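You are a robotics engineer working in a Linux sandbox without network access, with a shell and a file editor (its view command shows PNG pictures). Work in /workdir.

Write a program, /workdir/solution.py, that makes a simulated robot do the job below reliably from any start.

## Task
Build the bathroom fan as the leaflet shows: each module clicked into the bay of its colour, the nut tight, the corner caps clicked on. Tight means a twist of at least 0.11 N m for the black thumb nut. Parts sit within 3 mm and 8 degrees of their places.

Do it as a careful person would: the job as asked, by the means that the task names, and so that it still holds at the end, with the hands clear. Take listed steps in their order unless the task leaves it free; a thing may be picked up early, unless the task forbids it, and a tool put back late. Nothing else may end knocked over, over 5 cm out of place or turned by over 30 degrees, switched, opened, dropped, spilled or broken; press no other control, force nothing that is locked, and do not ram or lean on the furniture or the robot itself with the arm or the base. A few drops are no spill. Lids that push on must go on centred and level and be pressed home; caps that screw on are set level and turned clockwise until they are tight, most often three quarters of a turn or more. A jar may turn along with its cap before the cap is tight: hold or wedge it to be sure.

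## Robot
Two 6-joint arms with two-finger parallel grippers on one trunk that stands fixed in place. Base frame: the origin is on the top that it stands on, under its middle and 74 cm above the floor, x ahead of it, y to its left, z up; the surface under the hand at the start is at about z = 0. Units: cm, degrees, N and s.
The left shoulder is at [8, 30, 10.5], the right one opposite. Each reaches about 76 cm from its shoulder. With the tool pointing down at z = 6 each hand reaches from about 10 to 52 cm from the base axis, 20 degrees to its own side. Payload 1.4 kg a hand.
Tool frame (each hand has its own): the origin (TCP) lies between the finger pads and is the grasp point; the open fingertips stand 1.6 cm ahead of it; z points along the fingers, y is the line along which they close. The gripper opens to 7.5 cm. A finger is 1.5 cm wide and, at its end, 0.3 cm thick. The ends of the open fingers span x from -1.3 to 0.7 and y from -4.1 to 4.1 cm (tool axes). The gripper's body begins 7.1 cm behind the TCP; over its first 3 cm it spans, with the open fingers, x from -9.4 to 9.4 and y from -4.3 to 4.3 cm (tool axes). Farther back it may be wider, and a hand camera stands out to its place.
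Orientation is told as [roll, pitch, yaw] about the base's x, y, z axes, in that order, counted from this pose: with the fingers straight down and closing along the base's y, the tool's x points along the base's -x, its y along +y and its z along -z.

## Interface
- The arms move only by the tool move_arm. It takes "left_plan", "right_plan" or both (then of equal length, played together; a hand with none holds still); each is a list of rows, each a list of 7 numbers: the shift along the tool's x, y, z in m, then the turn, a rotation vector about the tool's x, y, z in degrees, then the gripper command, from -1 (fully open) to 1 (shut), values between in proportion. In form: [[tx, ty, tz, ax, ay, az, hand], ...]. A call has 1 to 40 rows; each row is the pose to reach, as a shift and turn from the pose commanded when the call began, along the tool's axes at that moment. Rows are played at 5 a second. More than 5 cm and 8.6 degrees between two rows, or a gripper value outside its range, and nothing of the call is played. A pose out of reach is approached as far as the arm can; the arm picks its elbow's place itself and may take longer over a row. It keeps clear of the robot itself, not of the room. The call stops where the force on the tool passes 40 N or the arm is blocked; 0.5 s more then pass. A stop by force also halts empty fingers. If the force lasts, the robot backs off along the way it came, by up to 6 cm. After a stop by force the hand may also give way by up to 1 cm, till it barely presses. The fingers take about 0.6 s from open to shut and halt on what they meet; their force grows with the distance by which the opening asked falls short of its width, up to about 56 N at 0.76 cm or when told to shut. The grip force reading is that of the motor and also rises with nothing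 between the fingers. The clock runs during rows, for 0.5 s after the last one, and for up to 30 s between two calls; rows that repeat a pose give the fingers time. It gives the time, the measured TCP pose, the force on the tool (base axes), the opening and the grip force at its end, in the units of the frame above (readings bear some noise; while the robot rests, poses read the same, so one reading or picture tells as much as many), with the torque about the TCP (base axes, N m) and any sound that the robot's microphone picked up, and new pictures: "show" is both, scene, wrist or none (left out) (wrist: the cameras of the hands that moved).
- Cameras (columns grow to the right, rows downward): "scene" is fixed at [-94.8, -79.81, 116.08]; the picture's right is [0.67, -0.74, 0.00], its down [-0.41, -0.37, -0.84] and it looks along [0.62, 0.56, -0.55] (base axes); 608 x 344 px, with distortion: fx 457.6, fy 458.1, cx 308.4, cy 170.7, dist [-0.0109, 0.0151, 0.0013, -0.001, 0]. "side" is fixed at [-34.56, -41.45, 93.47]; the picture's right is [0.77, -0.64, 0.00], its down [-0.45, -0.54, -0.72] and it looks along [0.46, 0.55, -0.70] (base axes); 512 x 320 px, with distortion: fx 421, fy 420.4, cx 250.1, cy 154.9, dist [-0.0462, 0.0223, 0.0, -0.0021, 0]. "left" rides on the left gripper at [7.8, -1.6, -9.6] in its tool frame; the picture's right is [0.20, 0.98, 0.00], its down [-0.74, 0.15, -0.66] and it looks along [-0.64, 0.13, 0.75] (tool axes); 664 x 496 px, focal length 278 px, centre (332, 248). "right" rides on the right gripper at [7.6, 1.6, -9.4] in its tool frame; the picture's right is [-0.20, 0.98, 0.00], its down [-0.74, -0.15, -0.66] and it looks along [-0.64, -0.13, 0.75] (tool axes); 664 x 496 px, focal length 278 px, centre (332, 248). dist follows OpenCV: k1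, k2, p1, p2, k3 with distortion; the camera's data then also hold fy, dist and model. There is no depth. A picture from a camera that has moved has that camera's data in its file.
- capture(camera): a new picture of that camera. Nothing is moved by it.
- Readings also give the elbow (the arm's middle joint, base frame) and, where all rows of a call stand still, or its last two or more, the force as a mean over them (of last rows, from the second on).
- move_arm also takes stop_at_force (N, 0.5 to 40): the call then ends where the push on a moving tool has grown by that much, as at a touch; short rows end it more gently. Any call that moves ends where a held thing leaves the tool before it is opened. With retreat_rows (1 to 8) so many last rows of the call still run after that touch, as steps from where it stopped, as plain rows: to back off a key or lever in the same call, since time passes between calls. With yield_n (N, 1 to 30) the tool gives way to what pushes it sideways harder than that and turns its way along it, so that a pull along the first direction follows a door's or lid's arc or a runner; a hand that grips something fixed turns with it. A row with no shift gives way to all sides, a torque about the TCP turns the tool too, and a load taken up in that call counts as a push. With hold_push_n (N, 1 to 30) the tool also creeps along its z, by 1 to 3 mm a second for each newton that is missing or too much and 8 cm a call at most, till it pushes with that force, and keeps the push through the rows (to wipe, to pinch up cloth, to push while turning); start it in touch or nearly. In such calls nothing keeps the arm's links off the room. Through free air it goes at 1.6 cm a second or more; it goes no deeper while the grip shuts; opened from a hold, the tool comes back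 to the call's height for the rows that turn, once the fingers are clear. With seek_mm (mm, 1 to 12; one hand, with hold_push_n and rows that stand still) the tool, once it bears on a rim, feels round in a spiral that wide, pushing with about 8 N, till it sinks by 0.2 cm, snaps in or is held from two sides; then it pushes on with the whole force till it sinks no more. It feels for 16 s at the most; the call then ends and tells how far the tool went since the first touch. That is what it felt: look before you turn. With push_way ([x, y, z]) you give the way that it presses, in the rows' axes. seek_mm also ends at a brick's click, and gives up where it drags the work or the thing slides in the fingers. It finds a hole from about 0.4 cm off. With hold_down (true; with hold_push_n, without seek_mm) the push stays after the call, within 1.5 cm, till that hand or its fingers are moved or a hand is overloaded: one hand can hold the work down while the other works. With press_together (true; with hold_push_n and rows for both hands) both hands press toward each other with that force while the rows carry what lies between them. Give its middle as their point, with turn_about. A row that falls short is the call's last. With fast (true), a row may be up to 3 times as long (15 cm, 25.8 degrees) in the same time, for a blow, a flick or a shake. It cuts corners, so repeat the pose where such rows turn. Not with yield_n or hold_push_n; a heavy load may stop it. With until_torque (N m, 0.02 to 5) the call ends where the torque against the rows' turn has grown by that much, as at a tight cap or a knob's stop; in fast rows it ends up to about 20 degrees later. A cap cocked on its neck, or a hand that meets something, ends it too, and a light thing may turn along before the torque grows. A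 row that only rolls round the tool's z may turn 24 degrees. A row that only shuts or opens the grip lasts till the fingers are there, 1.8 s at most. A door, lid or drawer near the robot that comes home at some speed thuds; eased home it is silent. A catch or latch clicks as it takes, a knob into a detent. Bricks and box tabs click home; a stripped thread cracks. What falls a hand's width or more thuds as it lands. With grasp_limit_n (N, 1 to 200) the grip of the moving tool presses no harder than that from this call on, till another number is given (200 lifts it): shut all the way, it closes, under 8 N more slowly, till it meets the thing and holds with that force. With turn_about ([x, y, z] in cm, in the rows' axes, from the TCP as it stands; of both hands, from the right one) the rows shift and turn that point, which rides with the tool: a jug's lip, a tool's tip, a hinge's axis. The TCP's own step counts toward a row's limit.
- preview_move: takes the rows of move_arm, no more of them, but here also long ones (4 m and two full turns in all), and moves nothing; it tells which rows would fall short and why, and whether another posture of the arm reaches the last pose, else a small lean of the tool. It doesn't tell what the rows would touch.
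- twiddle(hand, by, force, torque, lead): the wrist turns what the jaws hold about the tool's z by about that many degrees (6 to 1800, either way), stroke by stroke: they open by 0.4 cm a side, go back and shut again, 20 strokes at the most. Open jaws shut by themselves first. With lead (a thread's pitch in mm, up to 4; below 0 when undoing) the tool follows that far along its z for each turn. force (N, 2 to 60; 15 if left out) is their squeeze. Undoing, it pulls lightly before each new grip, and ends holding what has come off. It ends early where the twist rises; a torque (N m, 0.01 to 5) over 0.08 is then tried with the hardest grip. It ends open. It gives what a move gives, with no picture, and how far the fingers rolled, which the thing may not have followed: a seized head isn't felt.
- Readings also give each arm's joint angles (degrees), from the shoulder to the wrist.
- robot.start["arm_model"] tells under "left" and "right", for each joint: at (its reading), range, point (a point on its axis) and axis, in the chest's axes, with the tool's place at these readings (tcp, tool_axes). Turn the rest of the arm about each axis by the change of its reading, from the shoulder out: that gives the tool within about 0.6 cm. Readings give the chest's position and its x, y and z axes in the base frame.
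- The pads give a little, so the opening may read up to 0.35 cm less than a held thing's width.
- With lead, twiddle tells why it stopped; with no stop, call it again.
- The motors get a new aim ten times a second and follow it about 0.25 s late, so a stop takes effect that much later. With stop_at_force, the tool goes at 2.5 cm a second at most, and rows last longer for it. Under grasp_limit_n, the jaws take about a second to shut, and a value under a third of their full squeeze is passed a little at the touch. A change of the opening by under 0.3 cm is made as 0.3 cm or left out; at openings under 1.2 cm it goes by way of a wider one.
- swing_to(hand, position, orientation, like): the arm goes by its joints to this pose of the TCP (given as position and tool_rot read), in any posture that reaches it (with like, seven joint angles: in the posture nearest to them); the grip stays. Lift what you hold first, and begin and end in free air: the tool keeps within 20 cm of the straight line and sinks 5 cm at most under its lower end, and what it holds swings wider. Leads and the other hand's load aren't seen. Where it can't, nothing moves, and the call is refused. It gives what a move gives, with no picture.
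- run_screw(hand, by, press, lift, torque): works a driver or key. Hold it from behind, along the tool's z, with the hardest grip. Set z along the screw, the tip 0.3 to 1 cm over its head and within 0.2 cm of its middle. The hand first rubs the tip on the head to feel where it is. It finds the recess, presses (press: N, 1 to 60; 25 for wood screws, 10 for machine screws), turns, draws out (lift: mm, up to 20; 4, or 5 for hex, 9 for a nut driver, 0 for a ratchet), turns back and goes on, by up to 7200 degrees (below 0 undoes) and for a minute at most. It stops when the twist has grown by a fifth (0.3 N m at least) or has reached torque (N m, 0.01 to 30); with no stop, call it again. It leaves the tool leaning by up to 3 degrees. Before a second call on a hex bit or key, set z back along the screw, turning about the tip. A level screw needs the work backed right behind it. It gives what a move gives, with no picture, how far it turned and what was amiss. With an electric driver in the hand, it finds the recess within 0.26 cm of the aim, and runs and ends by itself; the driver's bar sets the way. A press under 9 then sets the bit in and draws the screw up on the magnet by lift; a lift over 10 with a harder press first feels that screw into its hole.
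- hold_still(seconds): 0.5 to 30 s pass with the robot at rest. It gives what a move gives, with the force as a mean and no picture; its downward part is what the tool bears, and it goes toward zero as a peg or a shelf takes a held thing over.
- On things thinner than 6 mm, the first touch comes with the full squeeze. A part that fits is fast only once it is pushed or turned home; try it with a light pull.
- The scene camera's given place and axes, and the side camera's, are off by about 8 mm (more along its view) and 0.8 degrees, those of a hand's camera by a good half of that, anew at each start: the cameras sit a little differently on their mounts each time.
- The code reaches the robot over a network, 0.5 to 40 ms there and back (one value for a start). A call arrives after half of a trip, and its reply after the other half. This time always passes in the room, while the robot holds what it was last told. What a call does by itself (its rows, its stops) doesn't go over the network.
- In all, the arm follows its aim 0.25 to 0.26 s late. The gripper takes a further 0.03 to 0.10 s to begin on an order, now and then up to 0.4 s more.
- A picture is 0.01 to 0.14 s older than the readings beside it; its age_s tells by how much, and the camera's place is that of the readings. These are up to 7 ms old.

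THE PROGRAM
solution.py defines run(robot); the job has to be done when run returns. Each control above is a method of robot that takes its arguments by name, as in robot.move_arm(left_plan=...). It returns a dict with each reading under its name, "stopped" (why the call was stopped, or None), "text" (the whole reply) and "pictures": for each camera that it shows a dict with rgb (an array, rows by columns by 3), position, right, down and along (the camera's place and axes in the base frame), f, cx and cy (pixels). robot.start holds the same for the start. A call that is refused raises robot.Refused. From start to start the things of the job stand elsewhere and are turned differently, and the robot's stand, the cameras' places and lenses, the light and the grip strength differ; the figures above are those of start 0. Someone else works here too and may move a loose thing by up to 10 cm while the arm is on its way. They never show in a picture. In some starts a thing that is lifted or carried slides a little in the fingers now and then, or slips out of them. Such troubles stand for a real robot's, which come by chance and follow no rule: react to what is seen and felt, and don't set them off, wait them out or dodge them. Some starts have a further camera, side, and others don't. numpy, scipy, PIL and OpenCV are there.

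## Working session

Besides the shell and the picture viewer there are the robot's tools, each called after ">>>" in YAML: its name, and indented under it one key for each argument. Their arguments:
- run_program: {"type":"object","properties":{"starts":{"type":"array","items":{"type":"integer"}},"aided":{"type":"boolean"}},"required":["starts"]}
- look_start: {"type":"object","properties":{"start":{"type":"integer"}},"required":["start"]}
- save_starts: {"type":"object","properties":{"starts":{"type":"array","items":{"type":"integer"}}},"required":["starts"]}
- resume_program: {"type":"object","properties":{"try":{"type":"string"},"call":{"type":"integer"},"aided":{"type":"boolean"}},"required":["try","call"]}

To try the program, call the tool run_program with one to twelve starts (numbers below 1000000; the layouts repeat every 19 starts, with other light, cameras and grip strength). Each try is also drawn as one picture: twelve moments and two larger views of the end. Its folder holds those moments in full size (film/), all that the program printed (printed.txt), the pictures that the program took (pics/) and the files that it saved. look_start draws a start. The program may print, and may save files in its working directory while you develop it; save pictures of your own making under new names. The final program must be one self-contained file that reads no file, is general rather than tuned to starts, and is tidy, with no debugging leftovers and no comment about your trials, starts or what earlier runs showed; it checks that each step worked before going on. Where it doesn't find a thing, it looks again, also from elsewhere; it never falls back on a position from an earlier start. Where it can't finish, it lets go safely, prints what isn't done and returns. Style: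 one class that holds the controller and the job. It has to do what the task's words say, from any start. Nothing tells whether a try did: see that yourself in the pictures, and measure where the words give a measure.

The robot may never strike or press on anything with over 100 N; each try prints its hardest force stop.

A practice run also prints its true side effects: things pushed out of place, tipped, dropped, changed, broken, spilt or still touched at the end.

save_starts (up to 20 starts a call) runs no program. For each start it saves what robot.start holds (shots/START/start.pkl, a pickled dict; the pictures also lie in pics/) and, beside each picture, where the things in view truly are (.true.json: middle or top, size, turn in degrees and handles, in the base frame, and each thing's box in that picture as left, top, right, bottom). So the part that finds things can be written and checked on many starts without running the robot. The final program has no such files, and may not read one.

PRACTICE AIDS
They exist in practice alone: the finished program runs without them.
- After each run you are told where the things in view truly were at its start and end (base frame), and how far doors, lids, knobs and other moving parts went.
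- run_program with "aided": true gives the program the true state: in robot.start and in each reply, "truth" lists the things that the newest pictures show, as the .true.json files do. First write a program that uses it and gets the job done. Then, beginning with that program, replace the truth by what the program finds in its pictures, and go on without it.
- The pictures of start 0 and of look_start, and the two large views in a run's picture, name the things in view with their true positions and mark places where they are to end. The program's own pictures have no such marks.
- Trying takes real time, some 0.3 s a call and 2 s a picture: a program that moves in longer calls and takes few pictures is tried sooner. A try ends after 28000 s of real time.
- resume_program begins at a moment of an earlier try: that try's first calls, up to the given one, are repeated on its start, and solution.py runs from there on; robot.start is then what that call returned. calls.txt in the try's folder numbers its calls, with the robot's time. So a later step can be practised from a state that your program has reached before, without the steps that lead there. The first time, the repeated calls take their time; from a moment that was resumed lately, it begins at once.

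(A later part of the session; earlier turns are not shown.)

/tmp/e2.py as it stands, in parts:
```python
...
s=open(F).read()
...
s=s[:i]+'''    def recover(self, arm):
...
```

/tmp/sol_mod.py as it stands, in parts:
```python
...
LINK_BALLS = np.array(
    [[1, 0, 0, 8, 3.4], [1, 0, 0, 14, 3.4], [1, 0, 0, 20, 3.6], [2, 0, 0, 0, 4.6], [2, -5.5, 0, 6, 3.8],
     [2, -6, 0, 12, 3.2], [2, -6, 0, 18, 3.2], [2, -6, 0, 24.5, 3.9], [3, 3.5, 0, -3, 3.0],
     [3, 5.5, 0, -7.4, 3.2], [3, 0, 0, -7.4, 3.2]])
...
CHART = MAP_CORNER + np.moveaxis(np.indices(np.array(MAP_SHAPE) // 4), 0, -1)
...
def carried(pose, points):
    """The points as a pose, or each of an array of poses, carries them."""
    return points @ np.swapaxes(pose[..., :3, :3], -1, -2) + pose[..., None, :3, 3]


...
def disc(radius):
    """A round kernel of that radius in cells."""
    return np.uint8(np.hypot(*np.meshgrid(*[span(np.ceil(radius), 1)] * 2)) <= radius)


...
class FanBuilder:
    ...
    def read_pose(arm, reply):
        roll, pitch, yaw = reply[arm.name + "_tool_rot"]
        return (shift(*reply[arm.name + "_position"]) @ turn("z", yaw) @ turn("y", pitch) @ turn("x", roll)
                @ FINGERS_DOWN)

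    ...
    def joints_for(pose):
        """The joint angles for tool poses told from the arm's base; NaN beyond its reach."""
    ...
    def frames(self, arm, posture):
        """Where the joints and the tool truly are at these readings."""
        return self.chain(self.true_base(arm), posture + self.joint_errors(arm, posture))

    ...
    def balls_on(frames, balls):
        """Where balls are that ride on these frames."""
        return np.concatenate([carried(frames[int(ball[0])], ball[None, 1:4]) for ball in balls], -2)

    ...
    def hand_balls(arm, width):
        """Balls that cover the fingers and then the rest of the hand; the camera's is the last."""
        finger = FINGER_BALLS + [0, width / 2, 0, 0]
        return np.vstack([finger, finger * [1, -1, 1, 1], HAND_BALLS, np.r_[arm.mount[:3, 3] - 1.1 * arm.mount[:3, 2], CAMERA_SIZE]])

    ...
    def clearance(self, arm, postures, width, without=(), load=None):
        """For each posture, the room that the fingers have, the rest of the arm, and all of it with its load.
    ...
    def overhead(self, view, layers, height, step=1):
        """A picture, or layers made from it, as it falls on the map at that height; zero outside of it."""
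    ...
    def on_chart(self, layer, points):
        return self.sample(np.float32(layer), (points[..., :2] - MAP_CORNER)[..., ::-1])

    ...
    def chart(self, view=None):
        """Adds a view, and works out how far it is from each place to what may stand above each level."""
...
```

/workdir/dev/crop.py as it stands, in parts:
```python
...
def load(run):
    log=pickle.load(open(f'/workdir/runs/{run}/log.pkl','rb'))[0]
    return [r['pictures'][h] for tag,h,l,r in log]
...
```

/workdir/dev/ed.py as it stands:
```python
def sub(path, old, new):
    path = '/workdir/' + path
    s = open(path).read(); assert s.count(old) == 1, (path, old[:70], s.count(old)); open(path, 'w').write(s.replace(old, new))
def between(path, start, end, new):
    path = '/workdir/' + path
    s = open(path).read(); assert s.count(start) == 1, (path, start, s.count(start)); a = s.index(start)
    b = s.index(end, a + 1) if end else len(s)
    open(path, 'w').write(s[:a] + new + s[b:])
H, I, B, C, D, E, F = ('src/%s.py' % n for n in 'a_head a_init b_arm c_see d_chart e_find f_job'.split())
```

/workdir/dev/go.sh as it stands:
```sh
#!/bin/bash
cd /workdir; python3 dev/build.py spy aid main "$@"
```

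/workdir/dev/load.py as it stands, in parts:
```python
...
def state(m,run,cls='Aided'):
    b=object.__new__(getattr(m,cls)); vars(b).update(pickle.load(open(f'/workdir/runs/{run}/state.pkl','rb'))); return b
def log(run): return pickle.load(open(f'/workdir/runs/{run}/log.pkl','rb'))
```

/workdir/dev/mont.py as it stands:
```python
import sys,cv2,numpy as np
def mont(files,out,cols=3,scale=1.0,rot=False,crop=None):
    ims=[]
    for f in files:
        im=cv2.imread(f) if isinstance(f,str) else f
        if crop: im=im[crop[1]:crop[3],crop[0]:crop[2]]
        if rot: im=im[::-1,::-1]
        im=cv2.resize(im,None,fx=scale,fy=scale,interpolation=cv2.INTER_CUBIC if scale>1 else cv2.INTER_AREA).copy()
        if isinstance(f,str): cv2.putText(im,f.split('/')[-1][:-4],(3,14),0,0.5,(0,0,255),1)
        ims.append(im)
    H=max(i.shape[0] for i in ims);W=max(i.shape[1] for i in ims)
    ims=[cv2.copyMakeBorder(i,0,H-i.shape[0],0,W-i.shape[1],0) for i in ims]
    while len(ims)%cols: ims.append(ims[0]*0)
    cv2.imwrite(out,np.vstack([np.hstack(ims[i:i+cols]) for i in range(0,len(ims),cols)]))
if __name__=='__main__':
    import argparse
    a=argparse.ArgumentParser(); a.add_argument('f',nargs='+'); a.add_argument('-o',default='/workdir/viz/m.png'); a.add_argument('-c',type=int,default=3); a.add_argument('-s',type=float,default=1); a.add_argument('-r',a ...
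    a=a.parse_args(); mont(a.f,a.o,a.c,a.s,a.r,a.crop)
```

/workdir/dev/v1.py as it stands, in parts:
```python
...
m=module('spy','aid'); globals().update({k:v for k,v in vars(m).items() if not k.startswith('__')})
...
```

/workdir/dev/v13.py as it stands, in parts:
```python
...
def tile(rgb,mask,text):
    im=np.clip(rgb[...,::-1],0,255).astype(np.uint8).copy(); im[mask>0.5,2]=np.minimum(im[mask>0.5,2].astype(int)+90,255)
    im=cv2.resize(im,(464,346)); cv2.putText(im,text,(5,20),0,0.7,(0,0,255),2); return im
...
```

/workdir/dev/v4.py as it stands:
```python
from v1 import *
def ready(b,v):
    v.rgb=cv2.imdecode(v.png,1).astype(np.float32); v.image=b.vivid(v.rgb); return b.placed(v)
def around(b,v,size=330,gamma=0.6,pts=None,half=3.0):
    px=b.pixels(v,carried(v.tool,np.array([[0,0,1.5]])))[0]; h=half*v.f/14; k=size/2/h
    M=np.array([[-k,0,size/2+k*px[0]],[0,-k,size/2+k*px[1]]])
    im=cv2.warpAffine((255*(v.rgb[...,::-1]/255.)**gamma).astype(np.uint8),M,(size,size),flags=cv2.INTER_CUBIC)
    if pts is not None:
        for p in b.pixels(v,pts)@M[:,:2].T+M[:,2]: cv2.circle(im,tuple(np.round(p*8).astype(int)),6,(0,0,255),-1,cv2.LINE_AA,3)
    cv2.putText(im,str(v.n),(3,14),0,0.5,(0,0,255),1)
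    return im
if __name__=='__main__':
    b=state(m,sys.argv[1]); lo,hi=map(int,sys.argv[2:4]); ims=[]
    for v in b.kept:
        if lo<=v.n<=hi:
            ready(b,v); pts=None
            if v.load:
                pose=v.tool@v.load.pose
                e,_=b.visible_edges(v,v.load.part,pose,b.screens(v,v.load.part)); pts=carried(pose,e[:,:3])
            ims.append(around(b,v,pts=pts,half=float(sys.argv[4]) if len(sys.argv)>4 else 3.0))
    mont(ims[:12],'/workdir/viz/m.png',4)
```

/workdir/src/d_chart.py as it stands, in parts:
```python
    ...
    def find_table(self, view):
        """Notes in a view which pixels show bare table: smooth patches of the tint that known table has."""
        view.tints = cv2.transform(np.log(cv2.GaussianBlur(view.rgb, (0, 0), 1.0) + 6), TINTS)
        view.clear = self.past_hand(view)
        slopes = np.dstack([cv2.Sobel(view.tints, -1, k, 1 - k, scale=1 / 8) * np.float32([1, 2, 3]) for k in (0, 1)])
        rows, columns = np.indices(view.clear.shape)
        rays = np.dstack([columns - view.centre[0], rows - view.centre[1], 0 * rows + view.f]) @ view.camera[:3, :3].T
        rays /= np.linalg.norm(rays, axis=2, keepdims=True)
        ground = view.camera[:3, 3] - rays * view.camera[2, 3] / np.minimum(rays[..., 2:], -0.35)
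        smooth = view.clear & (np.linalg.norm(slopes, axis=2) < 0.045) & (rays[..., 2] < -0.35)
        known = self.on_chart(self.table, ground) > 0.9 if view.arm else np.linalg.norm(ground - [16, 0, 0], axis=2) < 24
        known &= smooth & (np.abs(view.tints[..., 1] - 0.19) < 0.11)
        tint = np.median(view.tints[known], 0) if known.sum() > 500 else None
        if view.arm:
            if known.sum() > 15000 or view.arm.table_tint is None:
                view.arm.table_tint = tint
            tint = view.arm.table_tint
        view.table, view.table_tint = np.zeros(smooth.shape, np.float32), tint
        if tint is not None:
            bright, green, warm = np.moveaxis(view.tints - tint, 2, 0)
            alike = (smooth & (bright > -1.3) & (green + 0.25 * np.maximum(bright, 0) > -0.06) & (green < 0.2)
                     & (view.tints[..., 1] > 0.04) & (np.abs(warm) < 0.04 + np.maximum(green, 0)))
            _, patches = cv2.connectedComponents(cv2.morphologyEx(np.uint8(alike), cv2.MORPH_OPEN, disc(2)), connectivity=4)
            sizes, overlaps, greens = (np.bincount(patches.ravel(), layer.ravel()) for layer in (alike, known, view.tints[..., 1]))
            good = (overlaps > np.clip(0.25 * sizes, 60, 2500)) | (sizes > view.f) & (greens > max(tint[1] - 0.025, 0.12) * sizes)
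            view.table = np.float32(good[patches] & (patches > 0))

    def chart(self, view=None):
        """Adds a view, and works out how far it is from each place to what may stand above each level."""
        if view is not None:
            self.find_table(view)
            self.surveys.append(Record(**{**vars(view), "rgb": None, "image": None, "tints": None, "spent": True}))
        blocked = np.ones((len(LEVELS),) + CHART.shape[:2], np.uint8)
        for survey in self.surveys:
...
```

View /workdir/viz/m.png

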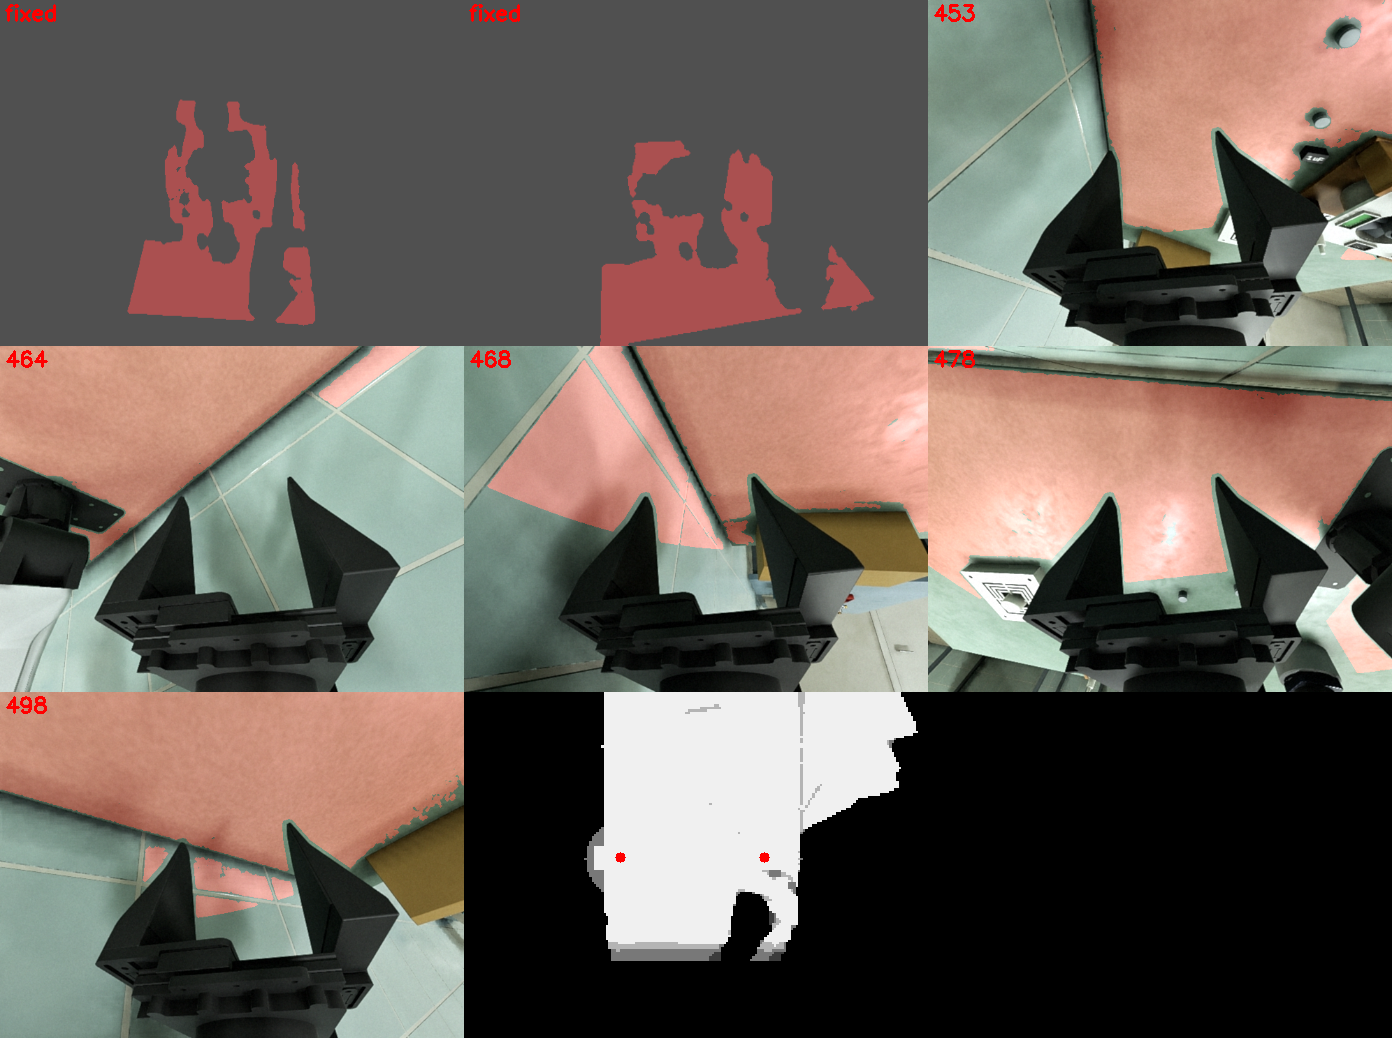

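```bash
cd /workdir/dev; cat > /tmp/q.py <<'EOF'
from v4 import *
run='038_start125'
b=state(m,run); log=pickle.load(open(f'/workdir/runs/{run}/log.pkl','rb'))
S=b.surveys; arm=b.arms[1]
for n in (464,466,468,472,478):
    b.surveys=[s for s in S if s.arm is None or s.n<(n if n!=464 else 462)]; b.chart()
    for k in ([n] if n!=464 else [463,464]):
        if log[k][0]!='move_arm': continue
        prev=max(j for j in range(k) if log[j][0] in('move_arm','swing_to'))
        start=b.read_pose(arm,log[prev][2]); plan=np.array(log[k][1]['right_plan'])
        P=np.tile(np.eye(4),(len(plan),1,1)); P[:,:3,3]=plan[:,:3]*100; P[:,:3,:3]=Rotation.from_rotvec(plan[:,3:6],degrees=True).as_matrix()
        post=b.joints_for(np.linalg.inv(arm.base)@start@P)
        r=b.clearance(arm,post,7.5)
        fr=b.frames(arm,post); hb=b.hand_balls(arm,7.5)
        ymin=np.minimum((carried(fr[-1],hb[:,:3])[...,1]-hb[:,3]).min(1),(b.balls_on(fr,LINK_BALLS)[...,1]-LINK_BALLS[:,4]).min(1))
        print(k,'wary',r.wary.round(1),'\n   all',r.all.round(1),'\n   ymin',ymin.round(0))
    print('   table edge y at x=30,40,50,60:',[CHART[int(x+36),:,1][b.table[int(x+36)]].min() for x in (30,40,50,60)])
EOF
cp /tmp/q.py _q.py; python3 _q.py; rm _q.py
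```

```text
463 wary [9.7 9.7 9.6 9.6 9.5 9.4 9.3 9.1 8.9 8.7 8.5 8.2 7.9 7.6 7.  5.5] 
   all [3.2 3.7 4.1 3.7 3.2 4.  4.3 4.4 4.4 6.1 8.4 9.3 9.3 9.3 9.3 9.3] 
   ymin [-28. -29. -29. -29. -30. -30. -31. -31. -32. -32. -33. -34. -35. -35. -35. -36.]
464 wary [4.3 2.8 2.8] 
   all [9.4 9.4 9.4] 
   ymin [-38. -40. -40.]
   table edge y at x=30,40,50,60: [np.float64(-44.0), np.float64(-43.0), np.float64(-58.0), np.float64(-56.0)]
466 wary [4.1 4.1 4.  2.8 1.7 0.6 1.8 3.3 3.3] 
   all [9.4 9.3 9.3 9.3 9.2 9.2 8.1 6.1 6.1] 
   ymin [-40. -40. -41. -42. -43. -44. -45. -46. -46.]
   table edge y at x=30,40,50,60: [np.float64(-44.0), np.float64(-44.0), np.float64(-58.0), np.float64(-56.0)]
468 wary [1.8 2.8 3.8 5.  5.2 5.3 5.6 5.8 6.  6.2 6.2] 
   all [8.9 9.2 9.1 9.1 9.1 8.9 8.8 8.7 8.5 8.4 8.4] 
   ymin [-45. -45. -45. -45. -45. -45. -45. -44. -44. -43. -43.]
   table edge y at x=30,40,50,60: [np.float64(-44.0), np.float64(-44.0), np.float64(-58.0), np.float64(-56.0)]
472 wary [10.8 10.7 10.6 10.5 10.3 10.   7.5  4.4  1.5 -1.2 -2.6 -5.6 -7.3 -8.5 -9.1 -9.4 -8.5 -7.7 -7.7] 
   all [8.  9.  9.2 9.1 9.1 9.1 9.1 9.1 9.1 9.2 9.2 9.2 9.3 8.9 8.1 6.3 4.9 4.2 4.2] 
   ymin [-30. -30. -31. -31. -32. -34. -37. -40. -43. -46. -48. -50. -52. -53. -54. -54. -54. -53. -53.]
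   table edge y at x=30,40,50,60: [np.float64(-44.0), np.float64(-44.0), np.float64(-61.0), np.float64(-93.0)]
478 wary [ 9.9  9.9  9.8  9.6  9.5  9.3  9.1  8.9  8.7  8.4  8.1  5.2  2.3 -0.3 -1.8 -1.8] 
   all [3.  2.1 2.9 4.  4.3 3.2 4.9 8.  9.3 9.3 9.4 9.4 9.5 9.5 7.9 7.9] 
   ymin [-29. -29. -30. -30. -30. -31. -31. -32. -33. -34. -36. -39. -42. -45. -47. -47.]
   table edge y at x=30,40,50,60: [np.float64(-44.0), np.float64(-44.0), np.float64(-61.0), np.float64(-93.0)]
```

```bash
cd /workdir/dev; python3 - <<'EOF'
from ed import *
sub(D,'''            sizes, overlaps, greens = (np.bincount(patches.ravel(), layer.ravel()) for layer in (alike, known, view.tints[..., 1]))
            good = (overlaps > np.clip(0.25 * sizes, 60, 2500)) | (sizes > view.f) & (greens > max(tint[1] - 0.025, 0.12) * sizes)
            view.table = np.float32(good[patches] & (patches > 0))
''','''            sizes, overlaps, greens = (np.bincount(patches.ravel(), layer.ravel()) for layer in (alike, known, view.tints[..., 1]))
            good = (overlaps > np.clip(0.25 * sizes, 60, 2500)) & (np.arange(len(sizes)) > 0)
            cells = np.argwhere(self.table | (self.overhead(view, np.float32(good[patches]), 0, 4) > 0.7))
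            hull = np.zeros(self.table.shape, np.uint8)
            if len(cells):
                cv2.fillConvexPoly(hull, cv2.convexHull(np.int32(cells[:, ::-1])), 1)
            within = np.bincount(patches.ravel(), self.on_chart(cv2.erode(hull, disc(2)), ground).ravel())
            good[1:] |= ((sizes > view.f) & (greens > max(tint[1] - 0.025, 0.12) * sizes) & (within > 0.2 * sizes))[1:]
            view.table = np.float32(good[patches])
''')
sub(D,'''        """Notes in a view which pixels show bare table: smooth patches of the tint that known table has."""
''','''        """Notes in a view which pixels show bare table.

        These are smooth patches of its tint that join known table, or that reach in between known parts of it.
        """
''')
EOF
cat load.py; grep -n "def state" -A8 v1.py; cat > st6.py <<'EOF'
"""st6.py RUNS.. : replays the charting with the current code; wary room at each survey posture; chart pictures"""
from v4 import *
import io,contextlib,os,json
from PIL import Image
ims=[]
for d in sorted(sum((glob.glob(f'/workdir/runs/{a}') for a in sys.argv[1:]),[])):
    run=os.path.basename(d); b=state(m,run); log=pickle.load(open(d+'/log.pkl','rb'))
    old=b.table.copy(); S=b.surveys; kept={v.n:v for v in b.kept if v.survey}
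    b.kept=None
    for p in b.parts: p.pose,p.fitted=None,False
    b.surveys=[s for s in S if s.arm is None or s.n==0]; b.chart(); W=[]
    for s in S:
        if s.arm is None or s.n==0 or s.n not in kept: continue
        W.append(b.clearance(s.arm,s.posture[None],7.5).wary[0])
        v=ready(b,Record(**vars(kept[s.n]))); b.chart(v)
    print(run,'area',old.sum(),b.table.sum(),'wary<1.5:',[(k,round(float(w),1)) for k,w in enumerate(W) if w<1.4])
    t=np.dstack([b.table*255,b.table*255,old*255]).astype(np.uint8)[::-1,::-1]; t=cv2.resize(t,None,fx=1.6,fy=1.6,interpolation=0); cv2.putText(t,run[4:],(3,14),0,0.5,(0,255,0)); ims.append(t)
mont(ims,'/workdir/viz/m.png',4)
EOF
cd ..; dev/go.sh job; cd dev; time python3 st6.py '038*' '037*' '035_start113' 2>&1 | grep -v "^#"
```

```text
import sys,pickle,glob,numpy as np,importlib.util,types
sys.path.insert(0,'/workdir/dev')
def module(*dev):
    text='\n'.join(open(f).read() for f in sorted(glob.glob('/workdir/src/*.py')))
    for f in dev: text+='\n\n'+open(f'/workdir/dev/{f}.py').read()
    open('/tmp/sol_mod.py','w').write(text)
    spec=importlib.util.spec_from_file_location('sol_mod','/tmp/sol_mod.py'); m=importlib.util.module_from_spec(spec); sys.modules['sol_mod']=m; spec.loader.exec_module(m); return m
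def state(m,run,cls='Aided'):
    b=object.__new__(getattr(m,cls)); vars(b).update(pickle.load(open(f'/workdir/runs/{run}/state.pkl','rb'))); return b
def log(run): return pickle.load(open(f'/workdir/runs/{run}/log.pkl','rb'))
2045 lines
035_start113 area 8225 8208 wary<1.5: [(40, 1.1), (59, 1.4)]
037_start101 area 6759 6850 wary<1.5: [(0, -3.0)]
037_start104 area 6796 6801 wary<1.5: [(0, 1.1), (6, -0.2)]
037_start106 area 6375 6398 wary<1.5: [(0, 0.0)]
037_start107 area 5987 6030 wary<1.5: [(0, -3.8), (2, 1.3)]
037_start108 area 7555 7632 wary<1.5: [(0, -2.0)]
037_start113 area 6834 6839 wary<1.5: []
038_start114 area 6336 6355 wary<1.5: [(4, -2.4), (9, -0.9)]
038_start115 area 6902 6895 wary<1.5: [(10, -0.3)]
038_start116 area 7225 7253 wary<1.5: [(0, -3.8), (10, 0.5), (11, 1.1)]
038_start117 area 7496 7473 wary<1.5: [(0, -4.2), (1, -5.8)]
038_start118 area 7549 7562 wary<1.5: [(0, -2.3), (2, -1.3), (6, 0.4), (7, -0.5), (15, 0.9), (23, 1.2)]
038_start119 area 6101 6083 wary<1.5: [(11, 1.2), (20, -0.3)]
038_start120 area 6438 6495 wary<1.5: [(0, -1.0)]
038_start121 area 6685 6712 wary<1.5: [(0, -4.5), (2, -1.7), (7, 0.6), (9, -4.3)]
038_start122 area 6207 6230 wary<1.5: [(0, -3.2), (4, -1.0), (9, -1.3), (10, 0.0), (11, -0.4), (12, -3.1)]
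038_start123 area 5197 5165 wary<1.5: [(2, 1.3), (6, -4.6), (7, -10.1), (8, -5.5), (10, 0.7)]
038_start124 area 7750 7774 wary<1.5: [(0, -1.4), (19, 1.0)]
038_start125 area 8943 10491 wary<1.5: []
real	2m22.266s
user	2m20.686s
sys	0m2.456s
```

View /workdir/viz/m.png

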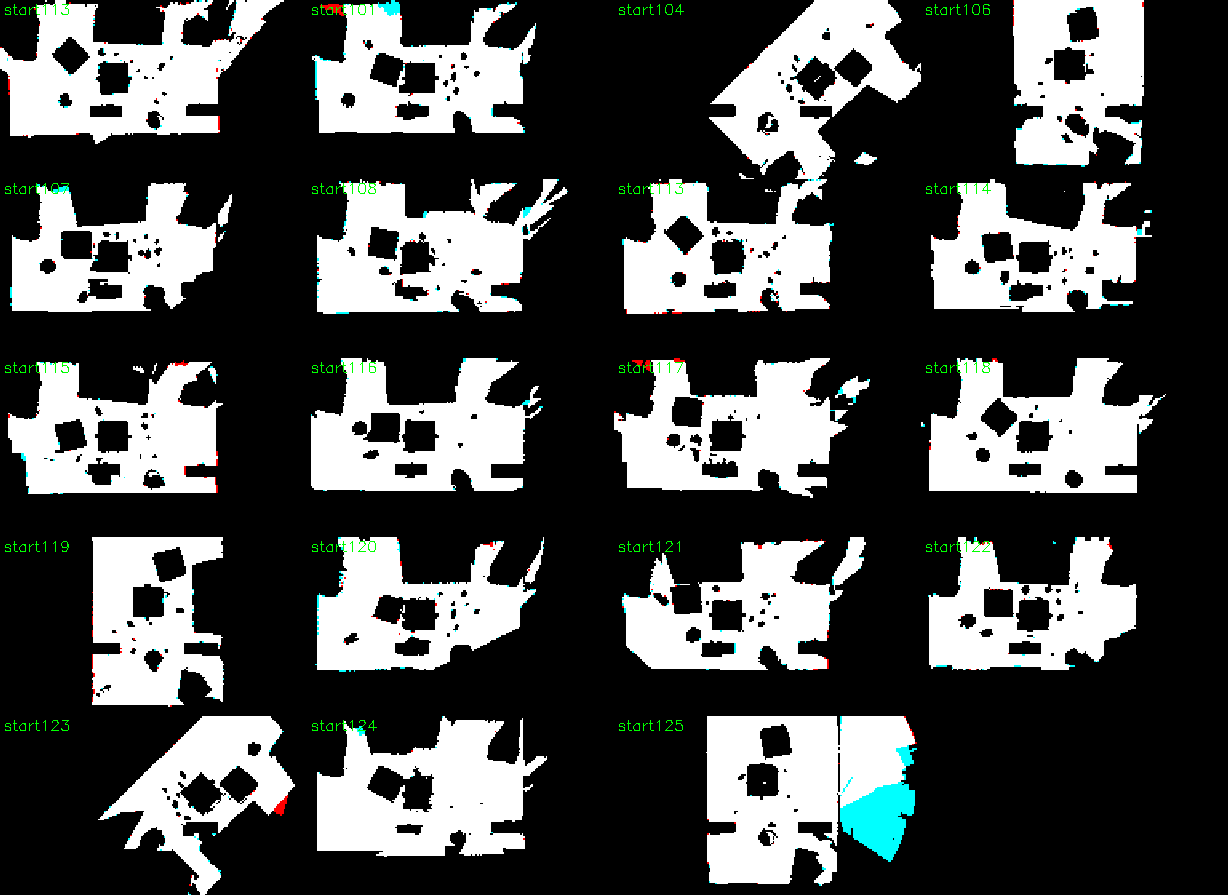

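```bash
cd /workdir; ls; wc -l src/*; cat src/a_head.py src/a_init.py src/g_run.py
```

```text
dev
layouts.txt
pics
runs
shots
solution.py
src
start0
viz
   209 src/a_head.py
    12 src/a_init.py
   364 src/b_arm.py
   400 src/c_see.py
    92 src/d_chart.py
   276 src/e_find.py
   531 src/f_job.py
     3 src/g_run.py
  1887 total
"""Builds the bathroom fan: motor, impeller, nut, four modules, grille, four caps.

Lengths are in cm, angles in degrees and forces in N. A pose is a 4 x 4 matrix. A twist is a shift and
a rotation vector along the world's axes. A part's origin is the middle of its underside. A posture is
the six joint angles as the motors read them, signed alike for both arms.
"""
import itertools
import re
from types import SimpleNamespace as Record

import cv2
import numpy as np
from scipy.linalg import block_diag
from scipy.spatial import ConvexHull
from scipy.spatial.transform import Rotation

# The robot.
UPPER_ARM, FOREARM, WRIST, TOOL = 26.4, (-6.0, 24.5), 7.4, (4.4, 0.0, 16.63)
STIFFNESS = np.array([80.0, 80.0, 80.0, 10.0, 10.0, 10.0])      # N m per radian
FRICTION = 1.5                                                  # what the stiff joints lose of a push
FULL_OPENING = 7.5
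FINGERS_DOWN = np.diag([-1.0, 1.0, -1.0, 1.0])
FINGER_FRONT = np.array([[0.65, 0.25, 1.55], [0.68, 0.72, -1.13], [0.68, 2.25, -4.8]])
FINGER_BACK = np.array([[-0.62, 0.0, 1.5], [-2.2, 0.0, -0.5], [-2.95, 0.0, -2.5], [-3.95, 0.0, -5.0]])
# Balls (x, y, z, radius) that cover a finger, counted from its pad, and the rest of the hand.
FINGER_BALLS = np.array(
    [[0.45, 0.12, 1.35, 0.22], [-0.45, 0.12, 1.3, 0.22], [0.35, 0.2, 0.5, 0.35], [-1.15, 0.2, 0.4, 0.35],
     [0.25, 0.3, -0.5, 0.45], [-1.9, 0.25, -0.55, 0.45], [0.1, 0.5, -1.9, 0.6], [-2.8, 0.3, -1.35, 0.5],
     [-3.6, 0.35, -2.15, 0.6], [-0.2, 0.8, -3.5, 0.95], [-4.85, 0.5, -3.3, 0.75], [-6.3, 0.7, -4.45, 0.9],
     [-0.3, 1.3, -5.4, 1.25], [-3.0, 1.2, -5.4, 1.25], [-5.6, 1.2, -5.6, 1.25], [-8.5, 1.3, -5.7, 1.25]])
HAND_BALLS = np.array(
    [[x, y, -7.8, 1.5] for x in (-1.0, -4.4, -7.8) for y in (-3.3, 0.0, 3.3)]
    + [[-4.4, 0.0, -11.2, 3.2], [-4.4, 0.0, -14.5, 3.2], [3.0, 0.0, -11.0, 1.6]])
CAMERA_SIZE = 2.3
# Balls on the links: (number of the joint that carries it, x, y, z, radius).
LINK_BALLS = np.array(
    [[1, 0, 0, 8, 3.4], [1, 0, 0, 14, 3.4], [1, 0, 0, 20, 3.6], [2, 0, 0, 0, 4.6], [2, -5.5, 0, 6, 3.8],
     [2, -6, 0, 12, 3.2], [2, -6, 0, 18, 3.2], [2, -6, 0, 24.5, 3.9], [3, 3.5, 0, -3, 3.0],
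     [3, 5.5, 0, -7.4, 3.2], [3, 0, 0, -7.4, 3.2]])
# The mast as blocks (x, y, heading, half x, half y, radius, top).
MAST = [(0, 0, 0, 0, 0, 4.5, 5.0), (-0.5, 0, 0, 0, 0, 2.4, 12.0), (-3.0, 0, 0, 0, 0, 2.6, 22.0), (-7.5, 0, 0, 0, 0, 4.0, 70.0)]
# Balls that the robot keeps its hands out of: at the mast's foot, along an arm's base, and on its first links.
FOOT_BALLS = np.array([[-1.0, 0, 2.0, 4.9], [0.5, 0, 3.2, 4.9], [0, 0, 8.5, 3.3]])
BASE_BALLS = np.array([[0.55, y, -6.3, 3.92] for y in np.linspace(-7.6, 7.6, 11)])
ROOT_BALLS = np.array([[0, 1.6, 0, 0.1, 5.2], [1, 0.6, 0, 27, 6.3]] + [[1, 1 - z / 10, 0, z, 4.15] for z in range(3, 23, 3)])
# What is unknown about an arm: base shift and tilt, joint offsets, sag, camera shift and turn.
ARM_DOUBT = np.array([2.0, 2.0, 1.0, 0.4, 0.4] + [1.0, 1.5, 1.5, 3.0, 2.5, 2.0] + [0.5] * 3
                     + [0.35] * 3 + [0.35] * 3)
HOME_DOUBT = 0.3                                                # how well the TCP is read at the start
JOINT_PLAY = np.array([0.17, 0.1, 0.12, 0.18, 0.22, 0.22])

# The map of the table: its corner, its cells along x and y, and their size; the chart has cells of 1 cm.
MAP_CORNER, MAP_SHAPE, CELL = np.array([-36.0, -96.0]), (448, 768), 0.25
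CHART = MAP_CORNER + np.moveaxis(np.indices(np.array(MAP_SHAPE) // 4), 0, -1)
LEVELS, TALLEST = (0.0, 3.0, 9.0, 18.0), 28.0
# From the logarithms of red, green and blue to brightness, greenness and warmth.
TINTS = np.array([[1 / 3, 1 / 3, 1 / 3], [-0.5, 1, -0.5], [0.5, 0, -0.5]])

# The fan. "half" and "radius" give a part's outline, "nip" the height of the fingertips on it, "entry" and "seat" the
# heights of its underside as it meets its opening and when home, "folds" the number of ways round that it fits, and
# "stir" and "swivel" how widely it is worked in.
PLATE, WELL, BAY_WALL, PIN_TOP, CUP_RIM, PIN = 7.4, 4.6, 7.9, 10.8, 3.6, 6.59
CORNERS = np.array([[-1, -1], [1, -1], [1, 1], [-1, 1]])
BAYS = {"blue": (6.12, 0.0), "black": (-6.12, 0.0), "orange": (0.0, -6.12), "green": (0.0, 6.12)}
ROUND = dict(half=(0, 0), folds=12, stir=0.5, swivel=0.0, nudge=(0.3, 0.3, 0), clicks=False)
MODULE = dict(radius=0.0, top=1.7, nip=0.75, entry=7.9, seat=7.4,
              folds=2, stir=0.5, swivel=3.0, nudge=(0.25, 0.25, 0), clicks=True)
KINDS = {
    "motor": Record(**dict(ROUND, radius=2.06, top=3.6, nip=2.5, entry=3.5, seat=1.8, folds=2, swivel=5.0, nudge=(0, 0, 12))),
    "impeller": Record(**dict(ROUND, radius=1.61, top=2.4, nip=1.5, entry=9.0, seat=5.5)),
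    "nut": Record(**dict(ROUND, radius=1.1, top=1.4, nip=0.4, entry=9.0, seat=8.5, stir=0.8)),
    "blue": Record(half=(0.9, 1.2), **MODULE),
    "black": Record(half=(0.9, 1.45), **MODULE),
    "orange": Record(half=(1.6, 0.9), **MODULE),
    "green": Record(half=(2.1, 0.9), **MODULE),
    "grille": Record(**dict(ROUND, radius=1.95, top=3.8, nip=2.65, entry=9.0, seat=7.6, folds=4, swivel=1.5)),
    "cap": Record(**dict(ROUND, radius=0.8, top=1.4, nip=0.4, entry=10.8, seat=9.8, clicks=True)),
}
# Where a part is tried, one after the other, in units of its "nudge" along x and y and about z.
NUDGES = np.array([[0, 0, 0], [1, 0, 1], [-1, 0, -1], [0, 1, 2], [0, -1, -2]])
NUT_HOME, NUT_PITCH, NUT_TORQUE = 7.9, 0.1, 0.18
GRILLE_FACE, SHAFT_TOP, COPPER_BAND = 2.3, 7.2, (1.11, 2.465)
LUG = Record(middle=2.21, half=np.array([0.2, 0.2]), top=1.5)
BAY_COLOURS = {"blue": (0.12, 0.3, 0.6), "black": (0.08, 0.08, 0.08), "orange": (1.0, 0.5, 0.1), "green": (0.15, 0.48, 0.15)}
# A loose part's colours, the telling one first, the radius within which they prevail, and that of its shadow.
LOOKS = {"motor": ("grey orange black", 2.0, 4.0), "impeller": ("grey", 3.6, 5.0), "grille": ("white black", 7.5, 11.5),
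         "nut": ("black", 1.0, 2.0), "cap": ("grey", 0.7, 1.6), "black": ("black grey", 1.2, 2.6),
         "blue": ("blue grey", 1.2, 2.4), "orange": ("orange grey", 1.2, 2.6), "green": ("green grey", 1.3, 3.0)}
STEPS = ([(kind, (0, 0)) for kind in ("motor", "impeller", "nut")] + list(BAYS.items()) + [("grille", (0, 0))]
         + [("cap", place) for place in PIN * CORNERS])
# Upright blocks (x, y, half x, half y, radius, top) that make up a thing.
BLOCKS = {name: [(0, 0, *kind.half, kind.radius, kind.top)] for name, kind in KINDS.items()}
BLOCKS["motor"] += [(0, 0, 0, 0, 0.35, SHAFT_TOP)]
BLOCKS["impeller"] += [(0, 0, 0, 0, 4.3, 1.4)]
BLOCKS["grille"] += [(0, 0, 8, 8, 0, GRILLE_FACE)]
BLOCKS["housing"] = ([(0, 0, 8, 8, 0, PLATE), (0, 0, 9, 9, 0, 1.1), (0, 0, 12, 1.5, 0, 0.6)]
                     + [(*xy, 1.9, 1.9, 0, PLATE) for xy in 6.85 * CORNERS]
                     + [(*xy, 0, 0, 0.8, 9.3) for xy in PIN * CORNERS]
                     + [(*xy, 0, 0, 0.4, PIN_TOP) for xy in PIN * CORNERS])


def shift(x=0.0, y=0.0, z=0.0):
    """The pose, or array of poses, that shifts by so much."""
    way = np.stack(np.broadcast_arrays(x, y, z), -1)
    pose = np.tile(np.eye(4), way.shape[:-1] + (1, 1))
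    pose[..., :3, 3] = way
    return pose


def turn(axis, degrees):
    """The pose, or array of poses, that turns about the axis "x", "y" or "z"."""
    angle = np.radians(degrees)
    i, j = {"x": (1, 2), "y": (2, 0), "z": (0, 1)}[axis]
    pose = np.tile(np.eye(4), np.shape(angle) + (1, 1))
    pose[..., i, i] = pose[..., j, j] = np.cos(angle)
    pose[..., j, i], pose[..., i, j] = np.sin(angle), -np.sin(angle)
    return pose


def carried(pose, points):
    """The points as a pose, or each of an array of poses, carries them."""
    return points @ np.swapaxes(pose[..., :3, :3], -1, -2) + pose[..., None, :3, 3]


def twisted(pose, twist):
    """The pose shifted, and turned about its own origin."""
    result = pose.copy()
    result[:3, :3] = Rotation.from_rotvec(twist[3:], degrees=True).as_matrix() @ pose[:3, :3]
    result[:3, 3] += twist[:3]
    return result


def twist_between(start, end):
    spin = Rotation.from_matrix(end[:3, :3] @ start[:3, :3].T).as_rotvec(degrees=True)
    return np.r_[end[:3, 3] - start[:3, 3], spin]


def hinge_twists(axes, pivots, point):
    """As columns, the twists at a point for one degree about each of these axes."""
    return np.vstack([np.radians(np.cross(axes, point - pivots)).T, np.transpose(axes)])


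def heading(pose):
    return np.degrees(np.arctan2(pose[1, 0], pose[0, 0]))


def slant(pose):
    return np.degrees(np.arccos(np.clip(pose[2, 2], -1, 1)))


def upright(pose):
    return shift(*pose[:3, 3]) @ turn("z", heading(pose))


def grid(*axes):
    """All combinations of the values, as one flat array for each axis."""
    return [values.ravel() for values in np.meshgrid(*axes, indexing="ij")]


def span(reach, step):
    """Evenly spaced values from -reach to reach, zero among them."""
    count = int(np.ceil(reach / step))
    return np.linspace(-reach, reach, 2 * count + 1)


def line(start, end, count, sign=0, trim=0.15):
    """Edge samples (point, tangent, sign); the sign is 1 where it is brighter to the edge's right."""
    start, way = np.array(start, float), np.subtract(end, start)
    points = start + way * np.linspace(trim, 1 - trim, count)[:, None]
    return np.hstack([points, np.tile(np.r_[way / np.linalg.norm(way), sign], (count, 1))])


def arc(centre, radius, count, sign=0, middle=0.0, reach=np.pi):
    """Edge samples on a level circle, anticlockwise, within so many radians of a direction."""
    angle = middle + reach * ((2 * np.arange(count) + 1) / count - 1)
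    outward = np.stack([np.cos(angle), np.sin(angle), np.zeros(count)], 1)
    return np.hstack([centre + radius * outward, np.cross([0, 0, 1], outward), np.full((count, 1), sign)])


def sides(centre, half, z):
    """The four sides of a level rectangle, anticlockwise, as (start, end, outward normal)."""
    for a, b in zip(CORNERS, np.roll(CORNERS, -1, 0)):
        yield np.r_[centre + a * half, z], np.r_[centre + b * half, z], np.r_[(a + b) / 2, 0]


def block_corners(block, bottom=0.0):
    x, y, half_x, half_y, radius, top = block
    outline = arc([x, y, 0], radius, 16)[:, :2] if radius else [x, y] + CORNERS * [half_x, half_y]
    return np.array([[*point, z] for point in outline for z in (bottom, top)])


def disc(radius):
    """A round kernel of that radius in cells."""
    return np.uint8(np.hypot(*np.meshgrid(*[span(np.ceil(radius), 1)] * 2)) <= radius)


def hull_planes(points):
    return np.unique(ConvexHull(points).equations.round(5), axis=0)


class FanBuilder:
    """The controller of both arms and the job."""

    class Stuck(Exception):
        """The job can't go on."""

    class Setback(Exception):
        """A step has failed and may be tried again."""

    def __init__(self, robot):
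        self.robot = robot
        self.estimate = np.zeros(3 + 2 * len(ARM_DOUBT))
        self.covariance = np.diag(np.r_[[1e3] * 3, ARM_DOUBT ** 2, ARM_DOUBT ** 2])
        self.sightings, self.surveys, self.leads, self.twists, self.clicked = [], [], [], [], False
        self.housing = Record(kind="housing", pose=None, fitted=False, seat=np.eye(4))
        self.parts = [Record(kind=kind, pose=None, fitted=False, moves=0, tried=[], seat=shift(*place, KINDS[kind].seat))
                      for kind, place in STEPS]
        self.arms = [self.describe_arm(name, number) for number, name in enumerate(("left", "right"))]
        self.table = np.zeros(CHART.shape[:2], bool)
        self.curiosity = np.max([np.linalg.norm(CHART - arm.base[:2, 3], axis=2) < 62 for arm in self.arms], 0) * 1.0
        self.margins, self.worker = None, self.arms[0]

def run(robot):
    FanBuilder(robot).build()
```

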